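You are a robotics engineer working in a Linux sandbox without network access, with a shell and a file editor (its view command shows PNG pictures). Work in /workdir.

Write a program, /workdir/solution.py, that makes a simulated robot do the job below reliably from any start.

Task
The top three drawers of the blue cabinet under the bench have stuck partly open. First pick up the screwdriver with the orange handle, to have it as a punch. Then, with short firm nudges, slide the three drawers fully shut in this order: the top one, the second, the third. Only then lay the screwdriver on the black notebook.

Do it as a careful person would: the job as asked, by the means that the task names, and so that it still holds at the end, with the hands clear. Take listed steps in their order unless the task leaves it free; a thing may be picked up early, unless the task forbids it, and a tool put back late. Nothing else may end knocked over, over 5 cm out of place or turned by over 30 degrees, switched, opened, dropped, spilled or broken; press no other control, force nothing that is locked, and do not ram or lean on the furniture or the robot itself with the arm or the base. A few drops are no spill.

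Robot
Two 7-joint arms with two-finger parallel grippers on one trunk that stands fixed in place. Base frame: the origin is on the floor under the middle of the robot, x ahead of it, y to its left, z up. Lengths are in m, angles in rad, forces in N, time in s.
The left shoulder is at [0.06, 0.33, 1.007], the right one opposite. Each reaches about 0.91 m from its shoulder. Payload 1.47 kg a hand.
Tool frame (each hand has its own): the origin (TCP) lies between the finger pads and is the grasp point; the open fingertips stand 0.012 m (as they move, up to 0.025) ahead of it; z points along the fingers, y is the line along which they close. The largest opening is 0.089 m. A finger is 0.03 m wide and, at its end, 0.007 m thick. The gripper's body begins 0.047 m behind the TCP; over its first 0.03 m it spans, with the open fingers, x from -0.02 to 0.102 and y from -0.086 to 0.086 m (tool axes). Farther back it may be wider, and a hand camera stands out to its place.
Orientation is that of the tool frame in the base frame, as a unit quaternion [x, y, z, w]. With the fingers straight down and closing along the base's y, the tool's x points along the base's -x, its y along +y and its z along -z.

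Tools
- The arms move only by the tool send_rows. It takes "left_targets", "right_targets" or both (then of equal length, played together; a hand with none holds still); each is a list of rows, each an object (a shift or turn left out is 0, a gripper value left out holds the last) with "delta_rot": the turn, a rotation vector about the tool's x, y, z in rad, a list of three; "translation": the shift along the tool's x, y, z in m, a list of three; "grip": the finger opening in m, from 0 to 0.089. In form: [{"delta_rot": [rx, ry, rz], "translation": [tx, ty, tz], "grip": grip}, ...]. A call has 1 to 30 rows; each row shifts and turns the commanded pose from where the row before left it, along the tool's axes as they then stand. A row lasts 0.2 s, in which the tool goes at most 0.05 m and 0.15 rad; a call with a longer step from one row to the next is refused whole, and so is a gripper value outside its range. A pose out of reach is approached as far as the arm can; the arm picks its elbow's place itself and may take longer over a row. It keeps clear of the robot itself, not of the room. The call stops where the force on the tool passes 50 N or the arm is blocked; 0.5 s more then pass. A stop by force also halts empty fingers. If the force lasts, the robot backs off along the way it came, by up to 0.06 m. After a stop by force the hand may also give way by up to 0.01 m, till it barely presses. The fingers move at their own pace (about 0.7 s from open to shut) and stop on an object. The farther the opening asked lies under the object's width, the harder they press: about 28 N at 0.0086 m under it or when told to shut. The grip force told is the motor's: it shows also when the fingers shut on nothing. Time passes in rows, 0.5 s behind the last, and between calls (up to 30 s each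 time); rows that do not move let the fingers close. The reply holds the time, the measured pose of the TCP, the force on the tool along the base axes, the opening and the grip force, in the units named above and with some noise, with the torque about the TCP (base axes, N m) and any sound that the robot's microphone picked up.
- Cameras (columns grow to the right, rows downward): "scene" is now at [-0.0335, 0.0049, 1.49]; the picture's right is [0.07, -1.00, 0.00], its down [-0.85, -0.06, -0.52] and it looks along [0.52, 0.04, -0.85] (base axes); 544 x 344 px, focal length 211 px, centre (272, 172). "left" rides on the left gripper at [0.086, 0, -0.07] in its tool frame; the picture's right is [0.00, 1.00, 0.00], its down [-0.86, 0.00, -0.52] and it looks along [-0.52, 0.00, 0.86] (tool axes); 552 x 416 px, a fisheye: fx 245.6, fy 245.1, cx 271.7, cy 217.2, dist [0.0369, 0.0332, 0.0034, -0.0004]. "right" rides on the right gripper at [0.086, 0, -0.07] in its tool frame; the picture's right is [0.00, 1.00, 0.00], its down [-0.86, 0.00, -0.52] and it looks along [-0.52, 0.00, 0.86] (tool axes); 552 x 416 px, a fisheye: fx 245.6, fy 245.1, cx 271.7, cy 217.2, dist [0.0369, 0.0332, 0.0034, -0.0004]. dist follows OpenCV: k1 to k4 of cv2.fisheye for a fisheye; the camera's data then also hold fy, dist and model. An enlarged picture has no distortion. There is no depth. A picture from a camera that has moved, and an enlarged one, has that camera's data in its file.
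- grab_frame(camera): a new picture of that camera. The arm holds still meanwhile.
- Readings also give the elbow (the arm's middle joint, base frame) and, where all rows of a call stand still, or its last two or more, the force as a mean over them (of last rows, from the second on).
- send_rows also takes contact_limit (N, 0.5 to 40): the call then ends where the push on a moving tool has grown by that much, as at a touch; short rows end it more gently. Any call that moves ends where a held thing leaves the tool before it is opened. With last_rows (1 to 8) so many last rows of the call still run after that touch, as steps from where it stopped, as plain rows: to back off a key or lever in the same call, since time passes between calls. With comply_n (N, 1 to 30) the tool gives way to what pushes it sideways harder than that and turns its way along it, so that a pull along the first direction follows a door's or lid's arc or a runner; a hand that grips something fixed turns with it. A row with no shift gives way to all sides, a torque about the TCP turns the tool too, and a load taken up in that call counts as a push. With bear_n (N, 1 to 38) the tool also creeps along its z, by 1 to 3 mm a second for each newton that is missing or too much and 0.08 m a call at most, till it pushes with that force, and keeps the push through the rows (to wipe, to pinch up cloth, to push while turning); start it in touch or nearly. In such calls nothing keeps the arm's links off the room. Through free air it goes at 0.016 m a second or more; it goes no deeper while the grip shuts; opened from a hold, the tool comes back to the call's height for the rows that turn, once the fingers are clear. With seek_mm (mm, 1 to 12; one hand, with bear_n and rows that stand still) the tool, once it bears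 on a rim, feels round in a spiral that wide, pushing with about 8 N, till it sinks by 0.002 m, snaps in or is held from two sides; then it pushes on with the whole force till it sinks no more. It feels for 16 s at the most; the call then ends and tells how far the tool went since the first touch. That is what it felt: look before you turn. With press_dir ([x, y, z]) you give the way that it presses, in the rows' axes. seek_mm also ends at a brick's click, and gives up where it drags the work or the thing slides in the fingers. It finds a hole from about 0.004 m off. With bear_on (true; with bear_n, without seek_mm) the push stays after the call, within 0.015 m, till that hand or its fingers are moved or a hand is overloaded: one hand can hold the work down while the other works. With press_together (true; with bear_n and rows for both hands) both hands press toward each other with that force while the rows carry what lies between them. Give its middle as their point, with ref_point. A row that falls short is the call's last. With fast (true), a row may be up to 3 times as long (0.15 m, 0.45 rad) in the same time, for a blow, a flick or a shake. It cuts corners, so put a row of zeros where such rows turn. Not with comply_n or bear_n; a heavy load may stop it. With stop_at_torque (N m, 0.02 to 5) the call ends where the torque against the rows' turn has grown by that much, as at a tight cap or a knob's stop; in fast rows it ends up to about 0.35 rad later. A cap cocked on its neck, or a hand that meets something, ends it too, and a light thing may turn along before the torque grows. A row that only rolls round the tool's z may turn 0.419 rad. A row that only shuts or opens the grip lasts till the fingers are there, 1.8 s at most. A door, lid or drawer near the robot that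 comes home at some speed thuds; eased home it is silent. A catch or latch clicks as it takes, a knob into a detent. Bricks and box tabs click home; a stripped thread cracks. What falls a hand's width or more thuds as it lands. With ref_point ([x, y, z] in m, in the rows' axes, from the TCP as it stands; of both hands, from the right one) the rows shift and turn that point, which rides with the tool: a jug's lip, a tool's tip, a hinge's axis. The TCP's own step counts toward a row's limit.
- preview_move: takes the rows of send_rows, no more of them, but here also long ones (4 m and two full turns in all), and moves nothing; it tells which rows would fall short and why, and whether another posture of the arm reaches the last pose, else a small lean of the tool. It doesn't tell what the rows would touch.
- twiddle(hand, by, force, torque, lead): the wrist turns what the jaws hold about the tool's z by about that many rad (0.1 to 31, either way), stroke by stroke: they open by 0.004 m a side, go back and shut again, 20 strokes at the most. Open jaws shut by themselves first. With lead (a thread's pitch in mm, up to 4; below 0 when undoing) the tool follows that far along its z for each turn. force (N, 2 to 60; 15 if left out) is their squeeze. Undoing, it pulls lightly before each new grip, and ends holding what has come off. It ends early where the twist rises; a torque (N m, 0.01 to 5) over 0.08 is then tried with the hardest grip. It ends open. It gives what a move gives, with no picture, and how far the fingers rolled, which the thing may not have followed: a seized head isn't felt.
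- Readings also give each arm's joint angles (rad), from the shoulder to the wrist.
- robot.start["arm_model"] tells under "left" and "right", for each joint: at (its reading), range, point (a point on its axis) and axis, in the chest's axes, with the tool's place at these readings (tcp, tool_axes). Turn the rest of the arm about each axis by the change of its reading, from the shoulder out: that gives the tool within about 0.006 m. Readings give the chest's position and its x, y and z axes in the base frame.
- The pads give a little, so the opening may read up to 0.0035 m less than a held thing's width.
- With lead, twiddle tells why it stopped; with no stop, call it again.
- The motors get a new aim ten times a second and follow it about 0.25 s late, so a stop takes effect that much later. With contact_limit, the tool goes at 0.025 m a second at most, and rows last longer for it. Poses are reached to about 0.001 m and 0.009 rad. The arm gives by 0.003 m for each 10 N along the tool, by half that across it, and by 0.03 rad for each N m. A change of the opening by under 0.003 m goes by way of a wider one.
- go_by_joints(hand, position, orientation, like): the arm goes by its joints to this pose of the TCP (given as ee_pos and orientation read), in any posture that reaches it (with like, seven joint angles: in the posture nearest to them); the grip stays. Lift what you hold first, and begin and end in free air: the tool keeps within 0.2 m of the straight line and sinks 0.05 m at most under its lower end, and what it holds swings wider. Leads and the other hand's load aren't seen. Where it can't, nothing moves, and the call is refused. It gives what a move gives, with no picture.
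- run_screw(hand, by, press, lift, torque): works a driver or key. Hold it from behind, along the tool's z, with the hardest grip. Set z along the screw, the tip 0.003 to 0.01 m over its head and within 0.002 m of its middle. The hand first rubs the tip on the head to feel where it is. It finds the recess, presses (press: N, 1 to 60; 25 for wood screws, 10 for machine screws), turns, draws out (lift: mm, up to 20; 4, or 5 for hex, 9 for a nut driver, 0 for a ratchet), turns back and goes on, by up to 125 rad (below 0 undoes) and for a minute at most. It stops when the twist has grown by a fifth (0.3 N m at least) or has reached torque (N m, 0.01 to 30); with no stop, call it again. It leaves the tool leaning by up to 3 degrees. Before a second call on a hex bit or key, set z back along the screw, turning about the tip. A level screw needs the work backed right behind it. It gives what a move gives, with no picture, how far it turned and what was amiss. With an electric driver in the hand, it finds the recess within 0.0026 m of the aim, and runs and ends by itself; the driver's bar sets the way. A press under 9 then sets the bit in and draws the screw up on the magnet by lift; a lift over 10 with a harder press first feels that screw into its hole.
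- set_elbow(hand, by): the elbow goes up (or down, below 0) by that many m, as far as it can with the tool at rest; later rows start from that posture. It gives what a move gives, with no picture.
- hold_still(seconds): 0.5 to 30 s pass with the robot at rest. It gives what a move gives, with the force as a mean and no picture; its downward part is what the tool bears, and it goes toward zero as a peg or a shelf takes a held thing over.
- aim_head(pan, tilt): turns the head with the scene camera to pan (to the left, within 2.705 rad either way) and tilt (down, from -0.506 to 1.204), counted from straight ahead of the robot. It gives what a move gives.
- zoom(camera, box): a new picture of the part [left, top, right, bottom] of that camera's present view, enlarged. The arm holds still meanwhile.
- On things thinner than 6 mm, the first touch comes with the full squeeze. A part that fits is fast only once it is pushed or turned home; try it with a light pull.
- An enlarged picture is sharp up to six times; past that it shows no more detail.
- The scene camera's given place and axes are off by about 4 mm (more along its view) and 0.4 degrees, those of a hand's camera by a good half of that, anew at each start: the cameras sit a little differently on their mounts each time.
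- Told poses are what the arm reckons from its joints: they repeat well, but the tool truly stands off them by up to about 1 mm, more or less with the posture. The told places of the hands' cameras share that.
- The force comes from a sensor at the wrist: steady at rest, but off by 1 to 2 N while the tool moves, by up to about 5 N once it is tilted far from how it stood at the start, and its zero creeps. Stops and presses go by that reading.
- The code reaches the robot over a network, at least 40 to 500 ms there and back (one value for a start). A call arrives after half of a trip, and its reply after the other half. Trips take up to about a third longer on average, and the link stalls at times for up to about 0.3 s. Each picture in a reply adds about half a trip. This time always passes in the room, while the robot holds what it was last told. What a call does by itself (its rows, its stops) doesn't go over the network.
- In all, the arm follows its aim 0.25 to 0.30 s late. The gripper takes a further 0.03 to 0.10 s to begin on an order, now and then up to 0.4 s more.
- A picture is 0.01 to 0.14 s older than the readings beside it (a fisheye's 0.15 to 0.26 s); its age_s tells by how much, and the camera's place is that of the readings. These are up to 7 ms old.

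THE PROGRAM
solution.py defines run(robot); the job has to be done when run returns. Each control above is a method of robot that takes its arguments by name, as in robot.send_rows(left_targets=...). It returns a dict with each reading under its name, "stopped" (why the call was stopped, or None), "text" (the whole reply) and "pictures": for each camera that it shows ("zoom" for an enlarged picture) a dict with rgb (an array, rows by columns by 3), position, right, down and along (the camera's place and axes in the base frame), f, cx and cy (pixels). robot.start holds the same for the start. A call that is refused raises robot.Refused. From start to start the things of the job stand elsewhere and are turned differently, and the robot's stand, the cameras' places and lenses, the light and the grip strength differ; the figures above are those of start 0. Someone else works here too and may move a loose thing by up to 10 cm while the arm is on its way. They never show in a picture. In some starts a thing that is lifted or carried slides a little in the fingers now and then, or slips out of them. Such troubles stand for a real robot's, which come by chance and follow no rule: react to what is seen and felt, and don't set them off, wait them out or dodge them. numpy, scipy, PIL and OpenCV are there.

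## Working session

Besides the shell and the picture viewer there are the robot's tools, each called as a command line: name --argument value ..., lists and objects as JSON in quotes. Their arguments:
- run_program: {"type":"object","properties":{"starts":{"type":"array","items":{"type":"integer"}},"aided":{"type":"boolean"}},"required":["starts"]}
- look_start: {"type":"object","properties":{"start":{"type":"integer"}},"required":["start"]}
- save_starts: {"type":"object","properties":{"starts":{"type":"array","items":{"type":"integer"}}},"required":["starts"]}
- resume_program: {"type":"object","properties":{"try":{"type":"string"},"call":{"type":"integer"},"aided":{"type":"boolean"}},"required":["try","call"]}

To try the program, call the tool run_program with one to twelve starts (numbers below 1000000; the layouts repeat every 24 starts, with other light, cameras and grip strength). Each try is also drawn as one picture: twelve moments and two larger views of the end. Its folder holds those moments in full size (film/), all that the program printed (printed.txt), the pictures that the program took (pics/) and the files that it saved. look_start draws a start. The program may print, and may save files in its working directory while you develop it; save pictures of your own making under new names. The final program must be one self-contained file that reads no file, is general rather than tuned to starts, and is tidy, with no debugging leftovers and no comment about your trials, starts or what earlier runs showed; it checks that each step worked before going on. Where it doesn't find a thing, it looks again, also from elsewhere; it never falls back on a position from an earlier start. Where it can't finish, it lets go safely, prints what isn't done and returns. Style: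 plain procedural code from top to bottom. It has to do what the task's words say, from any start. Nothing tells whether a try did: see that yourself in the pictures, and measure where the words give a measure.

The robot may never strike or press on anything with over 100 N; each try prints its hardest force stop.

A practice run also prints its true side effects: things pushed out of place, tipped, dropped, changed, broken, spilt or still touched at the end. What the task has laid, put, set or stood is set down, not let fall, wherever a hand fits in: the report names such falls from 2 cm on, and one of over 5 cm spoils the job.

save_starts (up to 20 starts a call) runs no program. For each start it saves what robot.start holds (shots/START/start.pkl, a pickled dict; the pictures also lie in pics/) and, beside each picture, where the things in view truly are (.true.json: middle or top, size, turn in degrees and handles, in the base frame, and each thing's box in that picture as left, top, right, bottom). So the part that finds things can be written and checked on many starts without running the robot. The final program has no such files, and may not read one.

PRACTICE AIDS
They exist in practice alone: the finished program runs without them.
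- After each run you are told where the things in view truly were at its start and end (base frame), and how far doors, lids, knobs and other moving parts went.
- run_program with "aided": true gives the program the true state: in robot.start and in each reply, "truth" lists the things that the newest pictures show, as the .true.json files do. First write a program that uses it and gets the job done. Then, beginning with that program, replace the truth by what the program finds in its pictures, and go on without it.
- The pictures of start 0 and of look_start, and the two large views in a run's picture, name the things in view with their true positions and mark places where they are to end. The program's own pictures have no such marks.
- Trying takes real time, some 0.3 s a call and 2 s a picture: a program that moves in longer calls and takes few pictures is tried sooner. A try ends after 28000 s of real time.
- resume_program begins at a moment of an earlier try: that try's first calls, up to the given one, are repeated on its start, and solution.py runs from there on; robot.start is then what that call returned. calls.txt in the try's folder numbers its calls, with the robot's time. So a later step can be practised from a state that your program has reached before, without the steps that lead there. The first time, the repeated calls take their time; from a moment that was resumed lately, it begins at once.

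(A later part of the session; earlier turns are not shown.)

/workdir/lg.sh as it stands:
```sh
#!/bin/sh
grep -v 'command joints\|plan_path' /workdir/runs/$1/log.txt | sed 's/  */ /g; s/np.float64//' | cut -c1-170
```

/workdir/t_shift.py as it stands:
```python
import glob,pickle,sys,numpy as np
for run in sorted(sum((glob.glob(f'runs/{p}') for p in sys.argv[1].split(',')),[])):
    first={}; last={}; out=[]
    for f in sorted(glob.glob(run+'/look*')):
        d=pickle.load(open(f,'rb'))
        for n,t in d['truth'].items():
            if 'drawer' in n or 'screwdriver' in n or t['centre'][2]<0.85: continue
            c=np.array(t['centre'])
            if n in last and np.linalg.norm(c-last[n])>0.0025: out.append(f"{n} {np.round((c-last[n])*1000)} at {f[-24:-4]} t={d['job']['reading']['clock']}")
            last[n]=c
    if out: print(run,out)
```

run_program --starts '[30,54,51,35,37,38,39,40,42,43,46,47]' --aided true

```text
start 30: the program ran to its end; ended at 191 s after 143 calls; force stops 0; side effects: none; picture: runs/029_start30/film.png
truly, at the start (base frame, m): cross screwdriver middle [0.777, -0.067, 0.915], turned 180.0 degrees; top drawer cabinet drawer middle [0.793, -0.2, 0.706], slid to 0.08 (shut 0.0, open 0.375); second drawer cabinet drawer middle [0.773, -0.2, 0.634], slid to 0.1 (shut 0.0, open 0.375); third drawer cabinet drawer middle [0.753, -0.2, 0.562], slid to 0.12 (shut 0.0, open 0.375); notebook middle [0.745, 0.21, 0.906], turned 176.0 degrees
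truly, at the end (base frame, m): cross screwdriver middle [0.755, 0.218, 0.928], turned 42.0 degrees; top drawer cabinet drawer middle [0.873, -0.2, 0.706], slid to -0.0 (shut 0.0, open 0.375); second drawer cabinet drawer middle [0.873, -0.2, 0.634], slid to -0.0 (shut 0.0, open 0.375); third drawer cabinet drawer middle [0.873, -0.2, 0.562], slid to -0.0 (shut 0.0, open 0.375); notebook middle [0.745, 0.21, 0.906], turned 176.0 degrees
truly, parts that move: top drawer cabinet drawer slides from 0 (shut) to 375 (open) mm: 80 at the start, 0 to 80 on the way, -0 at the end; second drawer cabinet drawer slides from 0 (shut) to 375 (open) mm: 100 at the start, -0 to 100 on the way, -0 at the end; third drawer cabinet drawer slides from 0 (shut) to 375 (open) mm: 120 at the start, 0 to 120 on the way, -0 at the end; gauge plunger slides from 0 (shut) to 25 (open) mm: -0 at the start, -0 to -0 on the way, -0 at the end; emergency stop slides from 0 (shut) to 8 (open) mm: 0 at the start, 0 to 0 on the way, 0 at the end; reset button slides from 0 (shut) to 4 (open) mm: -0 at the start, -0 to -0 on the way, -0 at the end; park button slides from 0 (shut) to 4 (open) mm: -0 at the start, -0 to -0 on the way, -0 at the end; main switch turns from 0 (shut) to 90 (open) degrees: 90 at the start, 90 to 90 on the way, 90 at the end
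Done: the three drawers are shut and the screwdriver lies on the notebook.

start 54: the program ran to its end; ended at 214 s after 151 calls; force stops 0; side effects: none; picture: runs/029_start54/film.png
truly, at the start (base frame, m): cross screwdriver middle [0.777, -0.067, 0.915], turned 180.0 degrees; top drawer cabinet drawer middle [0.793, -0.2, 0.706], slid to 0.08 (shut 0.0, open 0.375); second drawer cabinet drawer middle [0.773, -0.2, 0.634], slid to 0.1 (shut 0.0, open 0.375); third drawer cabinet drawer middle [0.753, -0.2, 0.562], slid to 0.12 (shut 0.0, open 0.375); notebook middle [0.745, 0.21, 0.906], turned 176.0 degrees
truly, at the end (base frame, m): cross screwdriver middle [0.751, 0.213, 0.928], turned -64.0 degrees; top drawer cabinet drawer middle [0.873, -0.2, 0.706], slid to -0.0 (shut 0.0, open 0.375); second drawer cabinet drawer middle [0.873, -0.2, 0.634], slid to -0.0 (shut 0.0, open 0.375); third drawer cabinet drawer middle [0.873, -0.2, 0.562], slid to -0.0 (shut 0.0, open 0.375); notebook middle [0.745, 0.21, 0.906], turned 176.0 degrees
truly, parts that move: top drawer cabinet drawer slides from 0 (shut) to 375 (open) mm: 80 at the start, 0 to 80 on the way, -0 at the end; second drawer cabinet drawer slides from 0 (shut) to 375 (open) mm: 100 at the start, -0 to 100 on the way, -0 at the end; third drawer cabinet drawer slides from 0 (shut) to 375 (open) mm: 120 at the start, 0 to 120 on the way, -0 at the end; gauge plunger slides from 0 (shut) to 25 (open) mm: -0 at the start, -0 to -0 on the way, -0 at the end; parts scale tare button slides from 0 (shut) to 2 (open) mm: -0 at the start, -0 to -0 on the way, -0 at the end; emergency stop slides from 0 (shut) to 8 (open) mm: 0 at the start, 0 to 0 on the way, 0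 at the end; reset button slides from 0 (shut) to 4 (open) mm: -0 at the start, -0 to -0 on the way, -0 at the end; main switch turns from 0 (shut) to 90 (open) degrees: 90 at the start, 90 to 90 on the way, 90 at the end
Done: the three drawers are shut and the screwdriver lies on the notebook.

start 51: the program ran to its end; ended at 218 s after 157 calls; force stops 0; side effects: none; picture: runs/029_start51/film.png
truly, at the start (base frame, m): cross screwdriver middle [0.771, -0.066, 0.915], turned -124.0 degrees; top drawer cabinet drawer middle [0.743, -0.05, 0.706], slid to 0.08 (shut 0.0, open 0.375); second drawer cabinet drawer middle [0.723, -0.05, 0.634], slid to 0.1 (shut 0.0, open 0.375); third drawer cabinet drawer middle [0.703, -0.05, 0.562], slid to 0.12 (shut 0.0, open 0.375); notebook middle [0.74, 0.175, 0.906], turned 169.0 degrees
truly, at the end (base frame, m): cross screwdriver middle [0.708, 0.159, 0.928], turned -133.0 degrees; top drawer cabinet drawer middle [0.823, -0.05, 0.706], slid to 0.0 (shut 0.0, open 0.375); second drawer cabinet drawer middle [0.822, -0.05, 0.634], slid to 0.0011 (shut 0.0, open 0.375); third drawer cabinet drawer middle [0.823, -0.05, 0.562], slid to 0.0 (shut 0.0, open 0.375); notebook middle [0.74, 0.175, 0.906], turned 169.0 degrees
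truly, parts that move: top drawer cabinet drawer slides from 0 (shut) to 375 (open) mm: 80 at the start, 0 to 80 on the way, 0 at the end; second drawer cabinet drawer slides from 0 (shut) to 375 (open) mm: 100 at the start, 1.1 to 100 on the way, 1.1 at the end; third drawer cabinet drawer slides from 0 (shut) to 375 (open) mm: 120 at the start, 0 to 120 on the way, 0 at the end; gauge plunger slides from 0 (shut) to 25 (open) mm: -0 at the start, -0 to -0 on the way, -0 at the end; emergency stop slides from 0 (shut) to 8 (open) mm: 0 at the start, 0 to 0 on the way, 0 at the end; reset button slides from 0 (shut) to 4 (open) mm: -0 at the start, -0 to -0 on the way, -0 at the end; main switch turns from 0 (shut) to 90 (open) degrees: 90 at the start, 90 to 90 on the way, 90 at the end; park button slides from 0 (shut) to 4 (open) mm: -0 at the start, -0 to -0 on the way, -0 at the end
Trying again: the fingers did not come down round the handle.
Trying again: the screwdriver slipped out of the fingers.
Done: the three drawers are shut and the screwdriver lies on the notebook.

start 35: the program ran to its end; ended at 171 s after 113 calls; force stops 0; side effects: none; picture: runs/029_start35/film.png
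truly, at the start (base frame, m): cross screwdriver middle [0.62, -0.1, 0.915], turned 29.0 degrees; top drawer cabinet drawer middle [0.593, -0.2, 0.706], slid to 0.08 (shut 0.0, open 0.375); second drawer cabinet drawer middle [0.573, -0.2, 0.634], slid to 0.1 (shut 0.0, open 0.375); third drawer cabinet drawer middle [0.553, -0.2, 0.562], slid to 0.12 (shut 0.0, open 0.375); notebook middle [0.621, 0.25, 0.906], turned -82.0 degrees
truly, at the end (base frame, m): cross screwdriver middle [0.616, 0.253, 0.928], turned 37.0 degrees; top drawer cabinet drawer middle [0.673, -0.2, 0.706], slid to -0.0 (shut 0.0, open 0.375); second drawer cabinet drawer middle [0.673, -0.2, 0.634], slid to -0.0 (shut 0.0, open 0.375); third drawer cabinet drawer middle [0.673, -0.2, 0.562], slid to -0.0 (shut 0.0, open 0.375); notebook middle [0.622, 0.25, 0.906], turned -82.0 degrees
truly, parts that move: top drawer cabinet drawer slides from 0 (shut) to 375 (open) mm: 80 at the start, 0 to 80 on the way, -0 at the end; second drawer cabinet drawer slides from 0 (shut) to 375 (open) mm: 100 at the start, -0 to 100 on the way, -0 at the end; third drawer cabinet drawer slides from 0 (shut) to 375 (open) mm: 120 at the start, 0 to 120 on the way, -0 at the end; gauge plunger slides from 0 (shut) to 25 (open) mm: -0 at the start, -0 to -0 on the way, -0 at the end; emergency stop slides from 0 (shut) to 8 (open) mm: 0 at the start, 0 to 0 on the way, 0 at the end; reset button slides from 0 (shut) to 4 (open) mm: -0 at the start, -0 to -0 on the way, -0 at the end; park button slides from 0 (shut) to 4 (open) mm: -0 at the start, -0 to -0 on the way, -0 at the end; main switch turns from 0 (shut) to 90 (open) degrees: 90 at the start, 90 to 90 on the way, 90 at the end
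Done: the three drawers are shut and the screwdriver lies on the notebook.

start 37: the program ran to its end; ended at 190 s after 118 calls; force stops 0; side effects: none; picture: runs/029_start37/film.png
truly, at the start (base frame, m): cross screwdriver middle [0.607, 0.021, 0.915], turned -175.0 degrees; top drawer cabinet drawer middle [0.593, -0.05, 0.706], slid to 0.08 (shut 0.0, open 0.375); second drawer cabinet drawer middle [0.573, -0.05, 0.634], slid to 0.1 (shut 0.0, open 0.375); third drawer cabinet drawer middle [0.553, -0.05, 0.562], slid to 0.12 (shut 0.0, open 0.375); notebook middle [0.631, 0.24, 0.906], turned 156.0 degrees
truly, at the end (base frame, m): cross screwdriver middle [0.631, 0.24, 0.928], turned 37.0 degrees; top drawer cabinet drawer middle [0.673, -0.05, 0.706], slid to -0.0 (shut 0.0, open 0.375); second drawer cabinet drawer middle [0.673, -0.05, 0.634], slid to -0.0 (shut 0.0, open 0.375); third drawer cabinet drawer middle [0.673, -0.05, 0.562], slid to -0.0 (shut 0.0, open 0.375); notebook middle [0.631, 0.24, 0.906], turned 156.0 degrees
truly, parts that move: top drawer cabinet drawer slides from 0 (shut) to 375 (open) mm: 80 at the start, -0 to 80 on the way, -0 at the end; second drawer cabinet drawer slides from 0 (shut) to 375 (open) mm: 100 at the start, -0 to 100 on the way, -0 at the end; third drawer cabinet drawer slides from 0 (shut) to 375 (open) mm: 120 at the start, -0 to 120 on the way, -0 at the end; bath timer dial turns from 0 (shut) to 90 (open) degrees: 0 at the start, 0 to 0 on the way, 0 at the end; start button slides from 0 (shut) to 4 (open) mm: -0 at the start, -0 to -0 on the way, -0 at the end; focus button slides from 0 (shut) to 4 (open) mm: -0 at the start, -0 to -0 on the way, -0 at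 the end; park button slides from 0 (shut) to 4 (open) mm: -0 at the start, -0 to -0 on the way, -0 at the end; reset button slides from 0 (shut) to 4 (open) mm: -0 at the start, -0 to -0 on the way, -0 at the end
Done: the three drawers are shut and the screwdriver lies on the notebook.

start 38: the program ran to its end; ended at 176 s after 127 calls; force stops 0; side effects: none; picture: runs/029_start38/film.png
truly, at the start (base frame, m): cross screwdriver middle [0.654, -0.251, 0.915], turned 31.0 degrees; top drawer cabinet drawer middle [0.693, -0.1, 0.706], slid to 0.08 (shut 0.0, open 0.375); second drawer cabinet drawer middle [0.673, -0.1, 0.634], slid to 0.1 (shut 0.0, open 0.375); third drawer cabinet drawer middle [0.653, -0.1, 0.562], slid to 0.12 (shut 0.0, open 0.375); notebook middle [0.697, 0.385, 0.906], turned 134.0 degrees
truly, at the end (base frame, m): cross screwdriver middle [0.695, 0.387, 0.928], turned -165.0 degrees; top drawer cabinet drawer middle [0.773, -0.1, 0.706], slid to 0.0 (shut 0.0, open 0.375); second drawer cabinet drawer middle [0.773, -0.1, 0.634], slid to -0.0 (shut 0.0, open 0.375); third drawer cabinet drawer middle [0.773, -0.1, 0.562], slid to -0.0 (shut 0.0, open 0.375); notebook middle [0.697, 0.385, 0.906], turned 134.0 degrees
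truly, parts that move: top drawer cabinet drawer slides from 0 (shut) to 375 (open) mm: 80 at the start, 0 to 80 on the way, 0 at the end; second drawer cabinet drawer slides from 0 (shut) to 375 (open) mm: 100 at the start, 0 to 100 on the way, -0 at the end; third drawer cabinet drawer slides from 0 (shut) to 375 (open) mm: 120 at the start, 0 to 120 on the way, -0 at the end; parts scale tare button slides from 0 (shut) to 2 (open) mm: -0 at the start, -0 to -0 on the way, -0 at the end; gauge plunger slides from 0 (shut) to 25 (open) mm: -0 at the start, -0 to -0 on the way, -0 at the end; bath timer dial turns from 0 (shut) to 90 (open) degrees: 0 at the start, 0 to 0 on the way, 0 at the end; bath start button slides from 0 (shut) to 4 (open) mm: -0 at the start, -0 to -0 on the way, -0 at the end; fourth drawer cabinet drawer slides from 0 (shut) to 375 (open) mm: 0 at the start, 0 to 0 on the way, 0 at the end
Done: the three drawers are shut and the screwdriver lies on the notebook.

start 39: the program ran to its end; ended at 158 s after 116 calls; force stops 0; side effects: none; picture: runs/029_start39/film.png
truly, at the start (base frame, m): cross screwdriver middle [0.554, -0.117, 0.915], turned 30.0 degrees; top drawer cabinet drawer middle [0.561, -0.136, 0.706], slid to 0.08 (shut 0.0, open 0.375); second drawer cabinet drawer middle [0.547, -0.122, 0.634], slid to 0.1 (shut 0.0, open 0.375); third drawer cabinet drawer middle [0.532, -0.108, 0.562], slid to 0.12 (shut 0.0, open 0.375); notebook middle [0.813, 0.064, 0.906], turned 105.0 degrees; bath timer dial middle [0.514, -0.465, 0.97], turned to 0.0 degrees (shut 0.0, open 90.0); parts scale tare button middle [0.593, -0.367, 0.919], slid to -0.0 (shut 0.0, open 0.002); bath start button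 middle [0.44, -0.539, 0.965], slid to -0.0 (shut 0.0, open 0.004); bath lid middle [0.544, -0.566, 1.042], turned -135.0 degrees; ultrasonic bath middle [0.526, -0.547, 0.965], turned -135.0 degrees; parts scale middle [0.693, -0.389, 0.909], turned -135.0 degrees; gauge plunger middle [0.789, -0.231, 1.088], slid to -0.0 (shut 0.0, open 0.025); marker pen middle [0.377, -0.28, 0.702], turned -114.0 degrees; magnifying glass middle [0.523, -0.149, 0.703], turned -135.0 degrees; digital gauge middle [0.806, -0.247, 1.005], turned -135.0 degrees
truly, at the end (base frame, m): cross screwdriver middle [0.809, 0.086, 0.928], turned -15.0 degrees; top drawer cabinet drawer middle [0.617, -0.193, 0.706], slid to -0.0 (shut 0.0, open 0.375); second drawer cabinet drawer middle [0.617, -0.193, 0.634], slid to -0.0 (shut 0.0, open 0.375); third drawer cabinet drawer middle [0.617, -0.193, 0.562], slid to -0.0 (shut 0.0, open 0.375); notebook middle [0.813, 0.064, 0.906], turned 105.0 degrees; extractor switch middle [0.337, -0.655, 1.082], turned to 0.0 degrees (shut 0.0, open 90.0); extractor lid middle [0.397, -0.821, 1.076], turned to -0.0 degrees (shut 0.0, open 100.0); bath start button middle [0.44, -0.539, 0.965], slid to -0.0 (shut 0.0, open 0.004); bath lid middle [0.544, -0.566, 1.042], turned -135.0 degrees; bath timer dial middle [0.514, -0.465, 0.97], turned to 0.0 degrees (shut 0.0, open 90.0); ultrasonic bath middle [0.526, -0.547, 0.965], turned -135.0 degrees
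truly, parts that move: top drawer cabinet drawer slides from 0 (shut) to 375 (open) mm: 80 at the start, -0 to 80 on the way, -0 at the end; second drawer cabinet drawer slides from 0 (shut) to 375 (open) mm: 100 at the start, -0 to 100 on the way, -0 at the end; third drawer cabinet drawer slides from 0 (shut) to 375 (open) mm: 120 at the start, -0 to 120 on the way, -0 at the end; bath timer dial turns from 0 (shut) to 90 (open) degrees: 0 at the start, 0 to 0 on the way, 0 at the end; parts scale tare button slides from 0 (shut) to 2 (open) mm: -0 at the start, -0 to -0 on the way, -0 at the end; bath start button slides from 0 (shut) to 4 (open) mm: -0 at the start, -0 to -0 on the way, -0 at the end; gauge plunger slides from 0 (shut) to 25 (open) mm: -0 at the start, -0 to -0 on the way, -0 at the end; extractor switch turns from 0 (shut) to 90 (open) degrees: 0 at the start, 0 to 0 on the way, 0 at the end
Done: the three drawers are shut and the screwdriver lies on the notebook.

start 40: the program ran to its end; ended at 568 s after 299 calls; force stops 0; side effects: none; picture: runs/029_start40/film.png
truly, at the start (base frame, m): cross screwdriver middle [0.585, -0.292, 0.915], turned -110.0 degrees; top drawer cabinet drawer middle [0.593, -0.1, 0.706], slid to 0.08 (shut 0.0, open 0.375); second drawer cabinet drawer middle [0.573, -0.1, 0.634], slid to 0.1 (shut 0.0, open 0.375); third drawer cabinet drawer middle [0.553, -0.1, 0.562], slid to 0.12 (shut 0.0, open 0.375); notebook middle [0.599, 0.298, 0.906], turned 70.0 degrees; emergency stop middle [0.8, 0.134, 0.984], slid to 0.0 (shut 0.0, open 0.008)
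truly, at the end (base frame, m): cross screwdriver middle [0.599, 0.298, 0.928], turned -51.0 degrees; top drawer cabinet drawer middle [0.673, -0.1, 0.706], slid to -0.0 (shut 0.0, open 0.375); second drawer cabinet drawer middle [0.673, -0.1, 0.634], slid to -0.0 (shut 0.0, open 0.375); third drawer cabinet drawer middle [0.673, -0.1, 0.562], slid to -0.0 (shut 0.0, open 0.375); notebook middle [0.599, 0.298, 0.906], turned 70.0 degrees
truly, parts that move: top drawer cabinet drawer slides from 0 (shut) to 375 (open) mm: 80 at the start, 0 to 80 on the way, -0 at the end; second drawer cabinet drawer slides from 0 (shut) to 375 (open) mm: 100 at the start, 0 to 100 on the way, -0 at the end; third drawer cabinet drawer slides from 0 (shut) to 375 (open) mm: 120 at the start, 0 to 120 on the way, -0 at the end; emergency stop slides from 0 (shut) to 8 (open) mm: 0 at the start, 0 to 0 on the way, 0 at the end; start button slides from 0 (shut) to 4 (open) mm: -0 at the start, -0 to -0 on the way, -0 at the end; focus button slides from 0 (shut) to 4 (open) mm: -0 at the start, -0 to -0 on the way, -0 at the end; gauge plunger slides from 0 (shut) to 25 (open) mm: -0 at the start, -0 to -0 on the way, -0 at the end; bath timer dial turns from 0 (shut) to 90 (open) degrees: 0 at the start, 0 to 0 on the way, 0 at the end
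Trying again: the third drawer was neither felt nor heard to come home.
Trying again: the third drawer was neither felt nor heard to come home.
Trying again: the third drawer was neither felt nor heard to come home.
Trying again: the third drawer was neither felt nor heard to come home.
Trying again: the third drawer was neither felt nor heard to come home.
Done: the three drawers are shut and the screwdriver lies on the notebook.

start 42: the program ran to its end; ended at 221 s after 141 calls; force stops 0; side effects: none; picture: runs/029_start42/film.png
truly, at the start (base frame, m): cross screwdriver middle [0.597, -0.175, 0.915], turned -95.0 degrees; top drawer cabinet drawer middle [0.643, -0.15, 0.706], slid to 0.08 (shut 0.0, open 0.375); second drawer cabinet drawer middle [0.623, -0.15, 0.634], slid to 0.1 (shut 0.0, open 0.375); third drawer cabinet drawer middle [0.603, -0.15, 0.562], slid to 0.12 (shut 0.0, open 0.375); notebook middle [0.684, 0.222, 0.906], turned 161.0 degrees
truly, at the end (base frame, m): cross screwdriver middle [0.684, 0.223, 0.928], turned -81.0 degrees; top drawer cabinet drawer middle [0.723, -0.15, 0.706], slid to -0.0 (shut 0.0, open 0.375); second drawer cabinet drawer middle [0.723, -0.15, 0.634], slid to -0.0 (shut 0.0, open 0.375); third drawer cabinet drawer middle [0.723, -0.15, 0.562], slid to -0.0 (shut 0.0, open 0.375); notebook middle [0.684, 0.222, 0.906], turned 161.0 degrees
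truly, parts that move: top drawer cabinet drawer slides from 0 (shut) to 375 (open) mm: 80 at the start, 0 to 80 on the way, -0 at the end; second drawer cabinet drawer slides from 0 (shut) to 375 (open) mm: 100 at the start, 0 to 100 on the way, -0 at the end; third drawer cabinet drawer slides from 0 (shut) to 375 (open) mm: 120 at the start, 0 to 120 on the way, -0 at the end; start button slides from 0 (shut) to 4 (open) mm: -0 at the start, -0 to -0 on the way, -0 at the end; focus button slides from 0 (shut) to 4 (open) mm: -0 at the start, -0 to -0 on the way, -0 at the end; park button slides from 0 (shut) to 4 (open) mm: -0 at the start, -0 to -0 on the way, -0 at the end; reset button slides from 0 (shut) to 4 (open) mm: -0 at the start, -0 to -0 on the way, -0 at the end; emergency stop slides from 0 (shut) to 8 (open) mm: 0 at the start, 0 to 0 on the way, 0 at the end
Trying again: the notebook or the screwdriver has shifted.
Trying again: the notebook or the screwdriver has shifted.
Trying again: the screwdriver did not come to rest where it should.
Trying again: the notebook or the screwdriver has shifted.
Trying again: the screwdriver slipped out of the fingers.
Done: the three drawers are shut and the screwdriver lies on the notebook.

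start 43: the program ran to its end; ended at 184 s after 136 calls; force stops 0; side effects: none; picture: runs/029_start43/film.png
truly, at the start (base frame, m): cross screwdriver middle [0.561, -0.152, 0.915], turned 161.0 degrees; top drawer cabinet drawer middle [0.631, -0.136, 0.706], slid to 0.08 (shut 0.0, open 0.375); second drawer cabinet drawer middle [0.617, -0.122, 0.634], slid to 0.1 (shut 0.0, open 0.375); third drawer cabinet drawer middle [0.603, -0.108, 0.562], slid to 0.12 (shut 0.0, open 0.375); notebook middle [0.815, 0.026, 0.906], turned 141.0 degrees; bath timer dial middle [0.585, -0.464, 0.97], turned to 0.0 degrees (shut 0.0, open 90.0); bath start button middle [0.511, -0.539, 0.965], slid to -0.0 (shut 0.0, open 0.004)
truly, at the end (base frame, m): cross screwdriver middle [0.813, 0.033, 0.928], turned 21.0 degrees; top drawer cabinet drawer middle [0.688, -0.193, 0.706], slid to -0.0 (shut 0.0, open 0.375); second drawer cabinet drawer middle [0.688, -0.193, 0.634], slid to -0.0 (shut 0.0, open 0.375); third drawer cabinet drawer middle [0.688, -0.193, 0.562], slid to -0.0 (shut 0.0, open 0.375); notebook middle [0.816, 0.027, 0.906], turned 141.0 degrees
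truly, parts that move: top drawer cabinet drawer slides from 0 (shut) to 375 (open) mm: 80 at the start, 0 to 80 on the way, -0 at the end; second drawer cabinet drawer slides from 0 (shut) to 375 (open) mm: 100 at the start, 0 to 100 on the way, -0 at the end; third drawer cabinet drawer slides from 0 (shut) to 375 (open) mm: 120 at the start, 0 to 120 on the way, -0 at the end; bath timer dial turns from 0 (shut) to 90 (open) degrees: 0 at the start, 0 to 0 on the way, 0 at the end; bath start button slides from 0 (shut) to 4 (open) mm: -0 at the start, -0 to -0 on the way, -0 at the end; extractor switch turns from 0 (shut) to 90 (open) degrees: 0 at the start, 0 to 0 on the way, 0 at the end; parts scale tare button slides from 0 (shut) to 2 (open) mm: -0 at the start, -0 to -0 on the way, -0 at the end; extractor lid turns from 0 (shut) to 100 (open) degrees: -0 at the start, -0 to -0 on the way, -0 at the end
Trying again: the screwdriver slipped out of the fingers.
Done: the three drawers are shut and the screwdriver lies on the notebook.

start 46: the program ran to its end; ended at 118 s after 98 calls; force stops 0; side effects: none; picture: runs/029_start46/film.png
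truly, at the start (base frame, m): cross screwdriver middle [0.74, 0.26, 0.915], turned 133.0 degrees; top drawer cabinet drawer middle [0.525, 0.313, 0.706], slid to 0.08 (shut 0.0, open 0.375); second drawer cabinet drawer middle [0.511, 0.299, 0.634], slid to 0.1 (shut 0.0, open 0.375); third drawer cabinet drawer middle [0.497, 0.285, 0.562], slid to 0.12 (shut 0.0, open 0.375); notebook middle [0.438, 0.479, 0.906], turned 65.0 degrees; gauge plunger middle [0.619, 0.542, 1.088], slid to -0.0 (shut 0.0, open 0.025); emergency stop middle [0.506, 0.625, 0.984], slid to 0.0 (shut 0.0, open 0.008); reset button middle [0.446, 0.678, 0.962], slid to -0.0 (shut 0.0, open 0.004); park button middle [0.405, 0.719, 0.962], slid to -0.0 (shut 0.0, open 0.004); digital gauge middle [0.636, 0.559, 1.005], turned -45.0 degrees; main switch middle [0.568, 0.687, 0.966], turned to 90.0 degrees (shut 0.0, open 90.0); focus button middle [0.364, 0.76, 0.962], slid to -0.0 (shut 0.0, open 0.004); text dial middle [0.503, 0.751, 0.967], turned to 0.0 degrees (shut 0.0, open 120.0); start button middle [0.323, 0.801, 0.962], slid to -0.0 (shut 0.0, open 0.004); lamp switch middle [0.445, 0.81, 0.967], turned to 90.0 degrees (shut 0.0, open 90.0); laser switch middle [0.392, 0.862, 0.967], turned to 90.0 degrees (shut 0.0, open 90.0)
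truly, at the end (base frame, m): cross screwdriver middle [0.437, 0.48, 0.928], turned 124.0 degrees; top drawer cabinet drawer middle [0.582, 0.37, 0.706], slid to -0.0 (shut 0.0, open 0.375); second drawer cabinet drawer middle [0.582, 0.37, 0.634], slid to 0.0 (shut 0.0, open 0.375); third drawer cabinet drawer middle [0.582, 0.37, 0.562], slid to -0.0 (shut 0.0, open 0.375); notebook middle [0.438, 0.479, 0.906], turned 65.0 degrees
truly, parts that move: top drawer cabinet drawer slides from 0 (shut) to 375 (open) mm: 80 at the start, 0 to 80 on the way, -0 at the end; second drawer cabinet drawer slides from 0 (shut) to 375 (open) mm: 100 at the start, -0 to 100 on the way, 0 at the end; third drawer cabinet drawer slides from 0 (shut) to 375 (open) mm: 120 at the start, 0 to 120 on the way, -0 at the end; gauge plunger slides from 0 (shut) to 25 (open) mm: -0 at the start, -0 to -0 on the way, -0 at the end; emergency stop slides from 0 (shut) to 8 (open) mm: 0 at the start, 0 to 0 on the way, 0 at the end; reset button slides from 0 (shut) to 4 (open) mm: -0 at the start, -0 to -0 on the way, -0 at the end; park button slides from 0 (shut) to 4 (open) mm: -0 at the start, -0 to -0 on the way, -0 at the end; main switch turns from 0 (shut) to 90 (open) degrees: 90 at the start, 90 to 90 on the way, 90 at the end
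Done: the three drawers are shut and the screwdriver lies on the notebook.

start 47: the program ran to its end; ended at 142 s after 107 calls; force stops 0; side effects: none; picture: runs/029_start47/film.png
truly, at the start (base frame, m): cross screwdriver middle [0.711, -0.126, 0.915], turned 98.0 degrees; top drawer cabinet drawer middle [0.643, -0.1, 0.706], slid to 0.08 (shut 0.0, open 0.375); second drawer cabinet drawer middle [0.623, -0.1, 0.634], slid to 0.1 (shut 0.0, open 0.375); third drawer cabinet drawer middle [0.603, -0.1, 0.562], slid to 0.12 (shut 0.0, open 0.375); notebook middle [0.658, 0.104, 0.906], turned -89.0 degrees
truly, at the end (base frame, m): cross screwdriver middle [0.657, 0.104, 0.928], turned 32.0 degrees; top drawer cabinet drawer middle [0.723, -0.1, 0.706], slid to 0.0 (shut 0.0, open 0.375); second drawer cabinet drawer middle [0.723, -0.1, 0.634], slid to -0.0 (shut 0.0, open 0.375); third drawer cabinet drawer middle [0.723, -0.1, 0.562], slid to -0.0 (shut 0.0, open 0.375); notebook middle [0.658, 0.104, 0.906], turned -89.0 degrees
truly, parts that move: top drawer cabinet drawer slides from 0 (shut) to 375 (open) mm: 80 at the start, 0 to 80 on the way, 0 at the end; second drawer cabinet drawer slides from 0 (shut) to 375 (open) mm: 100 at the start, -0 to 100 on the way, -0 at the end; third drawer cabinet drawer slides from 0 (shut) to 375 (open) mm: 120 at the start, -0 to 120 on the way, -0 at the end; gauge plunger slides from 0 (shut) to 25 (open) mm: -0 at the start, -0 to -0 on the way, -0 at the end; emergency stop slides from 0 (shut) to 8 (open) mm: 0 at the start, 0 to 0 on the way, 0 at the end; bath timer dial turns from 0 (shut) to 90 (open) degrees: 0 at the start, 0 to 0 on the way, 0 at the end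; bath start button slides from 0 (shut) to 4 (open) mm: -0 at the start, -0 to -0 on the way, -0 at the end; main switch turns from 0 (shut) to 90 (open) degrees: 90 at the start, 90 to 90 on the way, 90 at the end
Done: the three drawers are shut and the screwdriver lies on the notebook.
```

```bash
cd /workdir && ./lg.sh 029_start40 | sed -n '3,75p'
```

```text
[ 7.9 #1] find_notebook [0.121 0.399 0.913] 159 err [-1.443 -3.865] -0.6 (1.1s)
[ 7.9 #1] find_screwdriver [ 0.125 -0.139 0.915] -110 err [-4.724 -4.898 0. ] 0.1 (0.3s)
[ 7.9 #1] find_openings [0.079 0.099 0.118] eye [-0.25 0.049 1.25 ] origin [ 0.475 -0.104 0. ] yaw -0.20 (0.0s)
[ 7.9 #1] centre_cabinet True origin [ 0.475 -0.113 0. ] (0.0s)
[ 7.9 #1] choose_grasp ('right', -1, (0.5536921905584122)) (10.0s)
[ 7.9 #1] plan_pick 0.58 gap 0.06 variant [0. 0. 0.] (0.0s)
[ 28.4 #1] travel right cost 0.58 at [ 0.136 -0.102 1.018] q [ 0.413 0.602 -0.07 1.081 -0.336 1.774 -0.89 ] (0.0s)
[ 28.4 #2] find_screwdriver [ 0.127 -0.122 0.915] -111 err [-3.154 3.629 0. ] -0.7 (0.2s)
[ 34.2 #2] command right [ 0.129 -0.114 0.929] F [-0.6, -0.3, 0.0] gap 0.0599 (0.0s)
[ 34.2 #3] fit_lying [ 0.127 -0.121 0.915] -111 err [-3.332 4.333 0. ] -1.0 shares [0.954 0.697] (0.1s)
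[ 36.8 #4] find_hold mid [ 0.844 0. 17.449] pitch 36.7 true mid [-3.612 0.297 17.18 ] pitch 32.6 y 0.04 0.08 0.1 0.12 (0.2s)
[ 39.9 #5] find_hold mid [ 2.911 0. 18.735] pitch 43.5 true mid [-3.77 -0.013 18.438] pitch 31.8 y 0.02 0.08 0.1 0.12 (0.2s)
[ 39.9 #5] plan_nudges 0 cost 1.22 axis [ 0.866 -0. -0.5 ] fingers [ 0.604 -0.725 -0.331] hinge load -0.00 (0.2s)
[ 51.3 #5] travel right cost 1.22 at [-0.222 0.016 0.821] q [ 0.79 0.561 0.693 2.251 -0.928 1.774 -2.073] (0.5s)
[ 51.3 #6] find_hold mid [ 4.759 0. 17.701] pitch 44.4 true mid [-3.863 0.467 17.694] pitch 32.7 y 0.03 0.08 0.1 0.12 (0.2s)
[ 55.6 #7] find_hold mid [ 5.009 0. 17.941] pitch 44.2 true mid [-3.88 0.842 17.301] pitch 32.9 y 0.02 0.0561 0.1 0.12 (0.2s)
[ 60.6 #8] find_hold mid [ 4.909 0. 18.612] pitch 44.9 true mid [-3.731 0.818 17.638] pitch 32.8 y 0.02 0.0314 0.1 0.12 (0.2s)
[ 65.5 #8] command right [-0.138 0.021 0.825] F [3.2, -0.6, 0.3] gap 0.0327 heard: click (0.0s)
[ 70.0 #8] command right [-0.122 0.021 0.824] F [1.7, -0.6, 0.5] gap 0.0327 stopped in row 10 (0.0s)
[ 71.5 #8] plan_nudges 1 cost 2.31 axis [ 0.707 -0. -0.707] fingers [ 0.528 -0.707 -0.47 ] hinge load -0.00 (0.2s)
[ 76.1 #8] travel right cost 2.31 at [-0.215 0.017 0.783] q [ 0.785 0.537 0.602 2.277 -0.915 1.56 -2.274] (0.2s)
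[ 76.1 #9] find_hold mid [ 4.98 0. 18.332] pitch 44.5 true mid [-3.937 0.555 17.354] pitch 32.9 y 0.02 -0.0 0.1 0.12 (0.2s)
[ 80.3 #10] find_hold mid [ 4.959 0. 18.522] pitch 44.6 true mid [-3.863 0.561 17.433] pitch 32.3 y 0.02 -0.0 0.0769 0.12 (0.2s)
[ 84.6 #11] find_hold mid [ 4.872 0. 18.054] pitch 44.0 true mid [-4.016 0.75 17.633] pitch 32.4 y 0.02 -0.0 0.0534 0.12 (0.2s)
[ 89.0 #12] find_hold mid [ 4.342 0. 17.877] pitch 43.7 true mid [-3.608 0.125 17.492] pitch 32.2 y 0.03 -0.0 0.0304 0.12 (0.2s)
[ 93.2 #12] command right [-0.112 0.014 0.786] F [2.6, -0.4, 0.4] gap 0.0327 heard: click (0.0s)
[ 97.1 #12] command right [-0.097 0.014 0.785] F [0.1, -0.2, 0.2] gap 0.0327 stopped in row 8 ( (0.0s)
[ 98.7 #12] plan_nudges 2 cost 1.42 axis [ 1. -0. -0.] fingers [0.691 0.697 0.188] hinge load -0.00 (0.2s)
[ 132.9 #12] travel right cost 1.42 at [-0.282 -0.255 0.588] q [-1.477 1.573 -0.128 1.958 0.813 1.595 1.502] (5.5s)
[ 132.9 #13] find_hold mid [ 1.96 0. 18.496] pitch 43.9 true mid [-3.97 -0.833 17.706] pitch 32.7 y 0.03 -0.0 -0.0 0.12 (0.2s)
[ 137.1 #14] find_hold mid [ 2.161 0. 19.534] pitch 44.1 true mid [-4.013 -0.373 18.324] pitch 31.8 y 0.01 -0.0 -0.0 0.12 (0.2s)
[ 141.3 #15] find_hold mid [ 1.661 0. 19.169] pitch 43.6 true mid [-3.641 -0.669 17.228] pitch 32.7 y 0.03 -0.0 -0.0 0.113 (0.2s)
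[ 145.5 #16] find_hold mid [ 1.853 0. 19.268] pitch 43.4 true mid [-4.429 0.722 17.665] pitch 33.1 y 0.01 -0.0 -0.0 0.0908 (0.2s)
[ 149.7 #17] find_hold mid [ 2.124 0. 18.807] pitch 43.6 true mid [-4.212 0.236 17.084] pitch 32.2 y 0.01 -0.0 -0.0 0.0694 (0.2s)
[ 159.8 #17] command right [-0.134 -0.252 0.582] F [0.3, -0.7, -4.0] gap 0.0324 (0.0s)
[ 185.9 #17] travel right cost 0.98 at [-0.144 0.05 1.217] q [ 0.03 -0.589 0.582 1.845 0.104 1.479 -2.549] (0.9s)
[ 185.9 #18] find_openings [0.001 0.011 0.023] eye [-0.25 0.049 1.25 ] origin [ 0.475 -0.113 0. ] yaw -0.20 (0.0s)
>>> Trying again: the third drawer was neither felt nor heard to come home.
[ 185.9 #18] plan_nudges 2 cost 1.38 axis [0.966 0. 0.259] fingers [0.689 0.719 0.089] hinge load 0.00 (0.2s)
[ 218.8 #18] travel right cost 1.38 at [-0.184 -0.255 0.55 ] q [-1.025 1.615 -0.15 1.885 1.251 1.702 1.09 ] (3.0s)
[ 218.8 #19] find_hold mid [ 0.467 0. 21.335] pitch 42.0 true mid [-3.311 -0.451 17.667] pitch 31.4 y 0.02 -0.0 -0.0 0.0245 (0.1s)
[ 228.8 #19] command right [-0.132 -0.251 0.549] F [-0.4, 0.3, -3.3] gap 0.0321 (0.0s)
[ 254.9 #19] travel right cost 0.92 at [-0.144 0.05 1.217] q [ 0.031 -0.589 0.582 1.845 0.104 1.48 -2.548] (0.8s)
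[ 254.9 #20] find_openings [ 0. -0. 0.023] eye [-0.25 0.049 1.249] origin [ 0.474 -0.113 0. ] yaw -0.17 (0.0s)
>>> Trying again: the third drawer was neither felt nor heard to come home.
[ 254.9 #20] plan_nudges 2 cost 1.52 axis [0.966 0. 0.259] fingers [0.671 0.737 0.082] hinge load 0.00 (0.2s)
[ 284.3 #20] travel right cost 1.52 at [-0.187 -0.256 0.55 ] q [-0.972 1.616 -0.182 1.877 1.268 1.737 1.091] (1.0s)
[ 284.3 #21] find_hold mid [ 3.18 0. 22.843] pitch 47.6 true mid [-3.549 0.264 17.719] pitch 32.1 y 0.01 -0.0 -0.0 0.024 (0.1s)
[ 286.9 #21] plan_nudges 2 cost 0.61 axis [ 0.966 -0. 0.259] fingers [0.739 0.667 0.096] hinge load -0.00 (0.2s)
[ 290.2 #21] travel right cost 0.61 at [-0.187 -0.258 0.55 ] q [-1.475 1.61 0.075 1.932 0.963 1.371 1.203] (0.1s)
[ 290.2 #22] find_hold mid [ 3.823 0. 23.243] pitch 47.5 true mid [-2.947 0.071 16.981] pitch 31.5 y -0.00 -0.0 -0.0 0.024 (0.2s)
[ 300.3 #22] command right [-0.129 -0.259 0.544] F [1.7, -0.3, -2.5] gap 0.0321 (0.0s)
[ 326.7 #22] travel right cost 0.94 at [-0.144 0.05 1.217] q [ 0.032 -0.591 0.581 1.846 0.105 1.48 -2.549] (0.6s)
[ 326.7 #23] find_openings [0.001 0.001 0.022] eye [-0.251 0.049 1.249] origin [ 0.475 -0.113 0. ] yaw -0.20 (0.0s)
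>>> Trying again: the third drawer was neither felt nor heard to come home.
[ 326.7 #23] plan_nudges 2 cost 1.39 axis [ 0.966 -0. 0.259] fingers [0.744 0.664 0.073] hinge load -0.00 (0.2s)
[ 352.0 #23] travel right cost 1.39 at [-0.187 -0.258 0.55 ] q [-1.461 1.589 0.071 1.957 0.99 1.355 1.212] (1.1s)
[ 352.0 #24] find_hold mid [ 2.779 0. 22.738] pitch 47.2 true mid [-3.998 0.142 17.106] pitch 31.8 y -0.00 -0.0 -0.0 0.024 (0.2s)
[ 362.0 #24] command right [-0.13 -0.256 0.55 ] F [3.2, -0.7, -3.1] gap 0.0321 (0.0s)
[ 387.7 #24] travel right cost 0.94 at [-0.144 0.05 1.217] q [ 0.031 -0.59 0.582 1.846 0.104 1.48 -2.548] (0.6s)
[ 387.7 #25] find_openings [ 0.001 -0.001 0.022] eye [-0.251 0.05 1.249] origin [ 0.475 -0.113 0. ] yaw -0.16 (0.0s)
>>> Trying again: the third drawer was neither felt nor heard to come home.
[ 387.7 #25] plan_nudges 2 cost 1.97 axis [ 0.966 -0. 0.259] fingers [0.74 0.668 0.073] hinge load -0.00 (0.2s)
[ 412.2 #25] travel right cost 1.97 at [-0.187 -0.257 0.55 ] q [-1.459 1.589 0.074 1.956 0.986 1.352 1.215] (0.6s)
[ 412.2 #26] find_hold mid [ 3.536 0. 23.083] pitch 46.9 true mid [-3.148 -0.354 17.623] pitch 32.3 y -0.00 -0.0 -0.0 0.024 (0.2s)
[ 422.9 #26] command right [-0.131 -0.257 0.55 ] F [0.4, 0.7, -3.4] gap 0.0321 (0.0s)
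[ 446.5 #26] travel right cost 1.39 at [-0.204 0.05 1.217] q [ 1.016 -0.528 0.085 1.891 -0.293 1.596 -2.08 ] (0.9s)
[ 446.5 #27] find_openings [-0. -0.001 0.023] eye [-0.31 0.047 1.249] origin [ 0.474 -0.113 0. ] yaw -0.30 (0.0s)
>>> Trying again: the third drawer was neither felt nor heard to come home.
[ 459.0 #27] travel right cost 1.69 at [0.045 0.084 1.017] q [ 1.283 -0.163 -0.707 2.316 -0.947 0.303 -2.131] (0.0s)
[ 459.0 #28] find_hold mid [ 5.424 0. 19.965] pitch 44.2 true mid [-3.106 0.604 17.382] pitch 32.4 y -0.01 -0.0 -0.0 0.024 (0.2s)
[ 466.1 #28] command right [0.079 0.097 0.929] F [2.1, -0.1, 1.2] gap 0.0321 stopped in row 15 (0.0s)
[ 469.9 #29] find_screwdriver [0.093 0.095 0.915] 19 err [-4.783 -5.354 0. ] 0.5 (0.3s)
```

```bash
cd /workdir && ./lg.sh 029_start51 | grep -A14 'plan_nudges 1'; echo; ./lg.sh 029_start42 | grep -A60 'plan_nudges 2' | head -50; python3 t_shift.py '029*'
```

```text
[ 53.8 #8] plan_nudges 1 cost 2.59 axis [0.988 0.147 0.054] fingers [-0.325 -0.885 -0.334] hinge load -0.16 (0.4s)
[ 56.9 #8] travel right cost 2.59 at [-0.228 -0.127 0.662] q [ 1.292 1.319 -0.664 1.541 0.119 1.579 -2.305] (0.2s)
[ 56.9 #9] find_hold mid [ 0.92 0. 19.609] pitch -23.5 true mid [ 0.311 0.268 19.405] pitch -22.1 y -0.01 0.0 0.1 0.12 (0.2s)
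[ 59.7 #10] find_hold mid [ 1.131 0. 19.613] pitch -23.5 true mid [ 0.316 0.271 18.5 ] pitch -21.1 y -0.01 0.0 0.0764 0.12 (0.2s)
[ 62.5 #11] find_hold mid [ 1.825 0. 19.204] pitch -24.1 true mid [ 0.697 0.74 19.166] pitch -22.8 y -0.01 0.0 0.0517 0.12 (0.2s)
[ 70.2 #11] command right [-0.111 -0.115 0.662] F [-0.7, -0.2, -0.9] gap 0.032 heard: click (0.0s)
[ 71.4 #11] plan_nudges 2 cost 1.64 axis [0.988 0.147 0.054] fingers [-0.261 -0.906 -0.333] hinge load -0.16 (0.4s)
[ 76.0 #11] travel right cost 1.64 at [-0.248 -0.186 0.59 ] q [ 1.286 1.405 -0.585 1.685 0.104 1.317 -2.262] (0.4s)
[ 76.0 #12] find_hold mid [ 1.457 0. 21.679] pitch -21.0 true mid [ 1.536 0.472 20.426] pitch -18.8 y -0.00 0.0 0.0011 0.12 (0.2s)
[ 78.8 #13] find_hold mid [ 2.212 0. 20.871] pitch -20.4 true mid [ 1.642 0.21 19.847] pitch -18.6 y 0.01 0.0 0.0011 0.0979 (0.2s)
[ 81.6 #14] find_hold mid [ 2.103 0. 21.157] pitch -21.0 true mid [ 1.249 0.814 19.811] pitch -17.9 y -0.01 0.0 0.0011 0.0742 (0.2s)
[ 84.4 #15] find_hold mid [ 2.418 0. 21.108] pitch -20.3 true mid [ 1.722 0.183 20.437] pitch -18.5 y -0.01 0.0 0.0011 0.0498 0.0 (0.2s)
[ 92.2 #15] command right [-0.111 -0.174 0.595] F [0.5, -0.4, -1.1] gap 0.032 heard: click (0.0s)
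[ 100.9 #15] travel right cost 0.33 at [-0.144 0.05 1.217] q [ 1.522 -0.002 -0.726 1.427 -0.275 1.452 -2.339] (0.3s)
[ 100.9 #16] find_notebook [0.112 0.235 0.913] 78 err [ 1.587 -0.892] -0.5 (1.0s)

[ 99.5 #13] plan_nudges 2 cost 1.13 axis [ 0.866 0. -0.5 ] fingers [ 0.106 -0.992 -0.06 ] hinge load 0.00 (0.2s)
[ 104.7 #13] travel left cost 1.13 at [-0.252 0.258 0.672] q [-0.088 1.069 0.032 2.475 1.638 1.503 -1.462] (0.3s)
[ 104.7 #14] find_hold mid [-0.671 0. 17.562] pitch 6.1 true mid [ 3.734 -0.158 14.463] pitch 4.6 y -0.01 -0.0 -0.0 0.12 (0.2s)
[ 108.1 #15] find_hold mid [-2.739 0. 19.227] pitch 8.2 true mid [ 2.944 -0.826 14.565] pitch 4.7 y -0.00 -0.0 -0.0 0.0939 (0.2s)
[ 111.5 #16] find_hold mid [-3.49 0. 20.768] pitch 9.0 true mid [ 3.12 -0.529 15.228] pitch 4.0 y -0.00 -0.0 -0.0 0.07 (0.2s)
[ 114.9 #17] find_hold mid [-3.458 0. 20.685] pitch 9.5 true mid [ 3.172 -0.952 15.593] pitch 4.5 y -0.01 -0.0 -0.0 0.0463 (0.2s)
[ 118.2 #18] find_hold mid [-3.776 0. 20.406] pitch 9.6 true mid [ 3.125 -0.834 14.311] pitch 5.0 y -0.00 -0.0 -0.0 0.0243 (0.2s)
[ 121.6 #18] command left [-0.131 0.268 0.672] F [0.6, -0.3, -0.9] gap 0.0335 heard: click (0.0s)
[ 125.0 #18] command left [-0.118 0.267 0.672] F [-0.6, -0.4, -1.3] gap 0.0335 stopped in row 7 ( (0.0s)
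[ 137.2 #18] travel left cost 0.56 at [-0.144 0.05 1.217] q [ 0.527 0.241 0.722 1.156 -0.517 1.65 -1.998] (0.9s)
[ 137.2 #19] find_notebook [0.154 0.385 0.913] 71 err [0.021 0.442] -0.2 (1.0s)
[ 137.2 #19] find_openings [ 0.002 0.001 -0.001] eye [-0.253 0.05 1.251] origin [ 0.532 -0.163 0. ] yaw 0.21 (0.0s)
[ 142.2 #19] travel left cost 0.25 at [0.143 0.443 1.039] q [ 0.028 0.493 0.022 1.179 0.09 1.449 -1.365] (0.0s)
[ 142.2 #20] find_notebook [0.149 0.386 0.913] 73 err [-4.322 1.479] 2.4 (1.1s)
[ 142.2 #21] find_hold mid [ 2.1 0. 32.347] pitch -15.5 true mid [ 2.349 0.023 14.519] pitch 7.6 y 0.00 -0.0 -0.0 -0.0 (0.2s)
>>> Trying again: the notebook or the screwdriver has shifted.
[ 147.4 #21] travel left cost 0.18 at [0.173 0.408 1.048] q [ 0.271 0.446 -0.068 1.293 -0.26 1.215 -2.124] (0.0s)
[ 147.4 #22] find_notebook [0.157 0.386 0.913] 71 err [2.858 1.964] -0.0 (1.0s)
[ 147.4 #23] find_hold mid [ 7.216 0. 43.657] pitch -31.7 true mid [ 3.369 0.5 15.035] pitch 7.1 y 0.00 -0.0 -0.0 -0.0 (0.2s)
>>> Trying again: the notebook or the screwdriver has shifted.
[ 152.4 #23] travel left cost 0.72 at [0.159 0.395 1.054] q [ 0.46 0.561 -0.138 1.15 -0.549 1.454 -1.503] (0.0s)
[ 152.4 #24] find_notebook [0.156 0.392 0.913] 71 err [1.833 7.904] -0.4 (1.0s)
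[ 152.4 #25] find_hold mid [ 6.361 0. 42.497] pitch -30.3 true mid [ 3.853 -0.598 14.834] pitch 6.6 y 0.02 -0.0 -0.0 -0.0 (0.2s)
[ 160.7 #25] command left [0.168 0.427 0.956] F [0.3, 0.8, 2.9] gap 0.0321 (0.0s)
>>> Trying again: the screwdriver did not come to rest where it should.
[ 164.3 #25] travel left cost 0.44 at [0.162 0.401 1.053] q [ 0.436 0.413 -0.14 1.391 -0.55 1.212 -1.692] (0.0s)
[ 164.3 #26] find_notebook [0.156 0.391 0.913] 71 err [2.754 6.851] -0.1 (1.0s)
[ 164.3 #27] find_hold mid [12.995 0. 25.065] pitch -48.2 true mid [ 0.208 0.283 10.83 ] pitch -22.2 y 0.00 -0.0 -0.0 -0.0 (0.2s)
>>> Trying again: the notebook or the screwdriver has shifted.
>>> Trying again: the screwdriver slipped out of the fingers.
[ 172.0 #27] travel left cost 1.07 at [-0.149 0.019 1.137] q [ 1.098 0.116 -0.026 1.52 -0.275 1.24 -2.31 ] (0.0s)
[ 172.0 #28] find_notebook [0.154 0.377 0.913] 70 err [ 0.715 -6.529] -1.1 (1.0s)
[ 172.0 #28] find_screwdriver [0.136 0.428 0.928] -92 err [4.528 5.987 0. ] -0.0 (0.3s)
[ 172.0 #28] choose_grasp ('left', -1, (0.065)) (1.1s)
[ 172.0 #28] plan_pick 1.35 gap 0.06 variant [0. 0. 0.] (0.0s)
[ 186.8 #28] travel left cost 1.35 at [0.136 0.428 1.029] q [ 0.642 0.63 -0.862 1.184 0.464 1.521 1.397] (0.0s)
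[ 186.8 #29] find_screwdriver [0.131 0.42 0.928] -91 err [ 0.272 -2.064 0. ] 1.2 (0.4s)
[ 191.9 #29] command left [0.131 0.42 0.939] F [0.0, -0.4, 0.4] gap 0.0599 (0.0s)
[ 191.9 #30] fit_lying [0.133 0.418 0.928] -90 err [ 1.538 -3.729 0. ] 1.8 shares [1. 0.598] (0.1s)
[ 194.5 #31] find_hold mid [2.787 0. 4.784] pitch 3.4 true mid [ 1.999 -0.154 11.2 ] pitch 3.7 y -0.02 -0.0 -0.0 -0.0 (0.2s)
[ 197.0 #32] find_hold mid [ 1.562 -0. 11.983] pitch 3.1 true mid [ 2.204 0.375 10.4 ] pitch 3.7 y -0.02 -0.0 -0.0 -0.0 (0.2s)
[ 199.1 #32] travel left cost 0.29 at [0.145 0.43 1.03 ] q [ 0.599 0.671 -0.848 1.109 0.475 1.552 1.601] (0.0s)
[ 199.1 #33] find_notebook [0.154 0.385 0.913] 70 err [1.149 0.647] -0.7 (1.1s)
[ 199.1 #34] find_hold mid [ 0.783 0. 13.097] pitch 3.0 true mid [ 1.888 0.842 11.417] pitch 4.3 y -0.03 -0.0 -0.0 -0.0 (0.1s)
[ 206.8 #34] command left [0.146 0.439 0.94 ] F [0.2, -0.6, 0.5] gap 0.0332 stopped in row 15 (0.0s)
[ 210.0 #35] find_screwdriver [0.145 0.439 0.928] -80 err [ 0.307 -2.431 0. ] 0.7 (0.2s)
[ 220.2 #35] travel left cost 0.78 at [-0.144 0.05 1.217] q [ 1.088 0.207 -0.008 1.149 -0.333 1.601 -2.096] (0.0s)
[ 220.2 #36] find_notebook [0.154 0.384 0.913] 70 err [-0.278 -0.544] -0.8 (0.9s)
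[ 220.2 #36] find_screwdriver [0.148 0.445 0.928] -81 err [2.932 3.857 0. ] -0.1 (0.2s)
>>> Done: the three drawers are shut and the screwdriver lies on the notebook.
```

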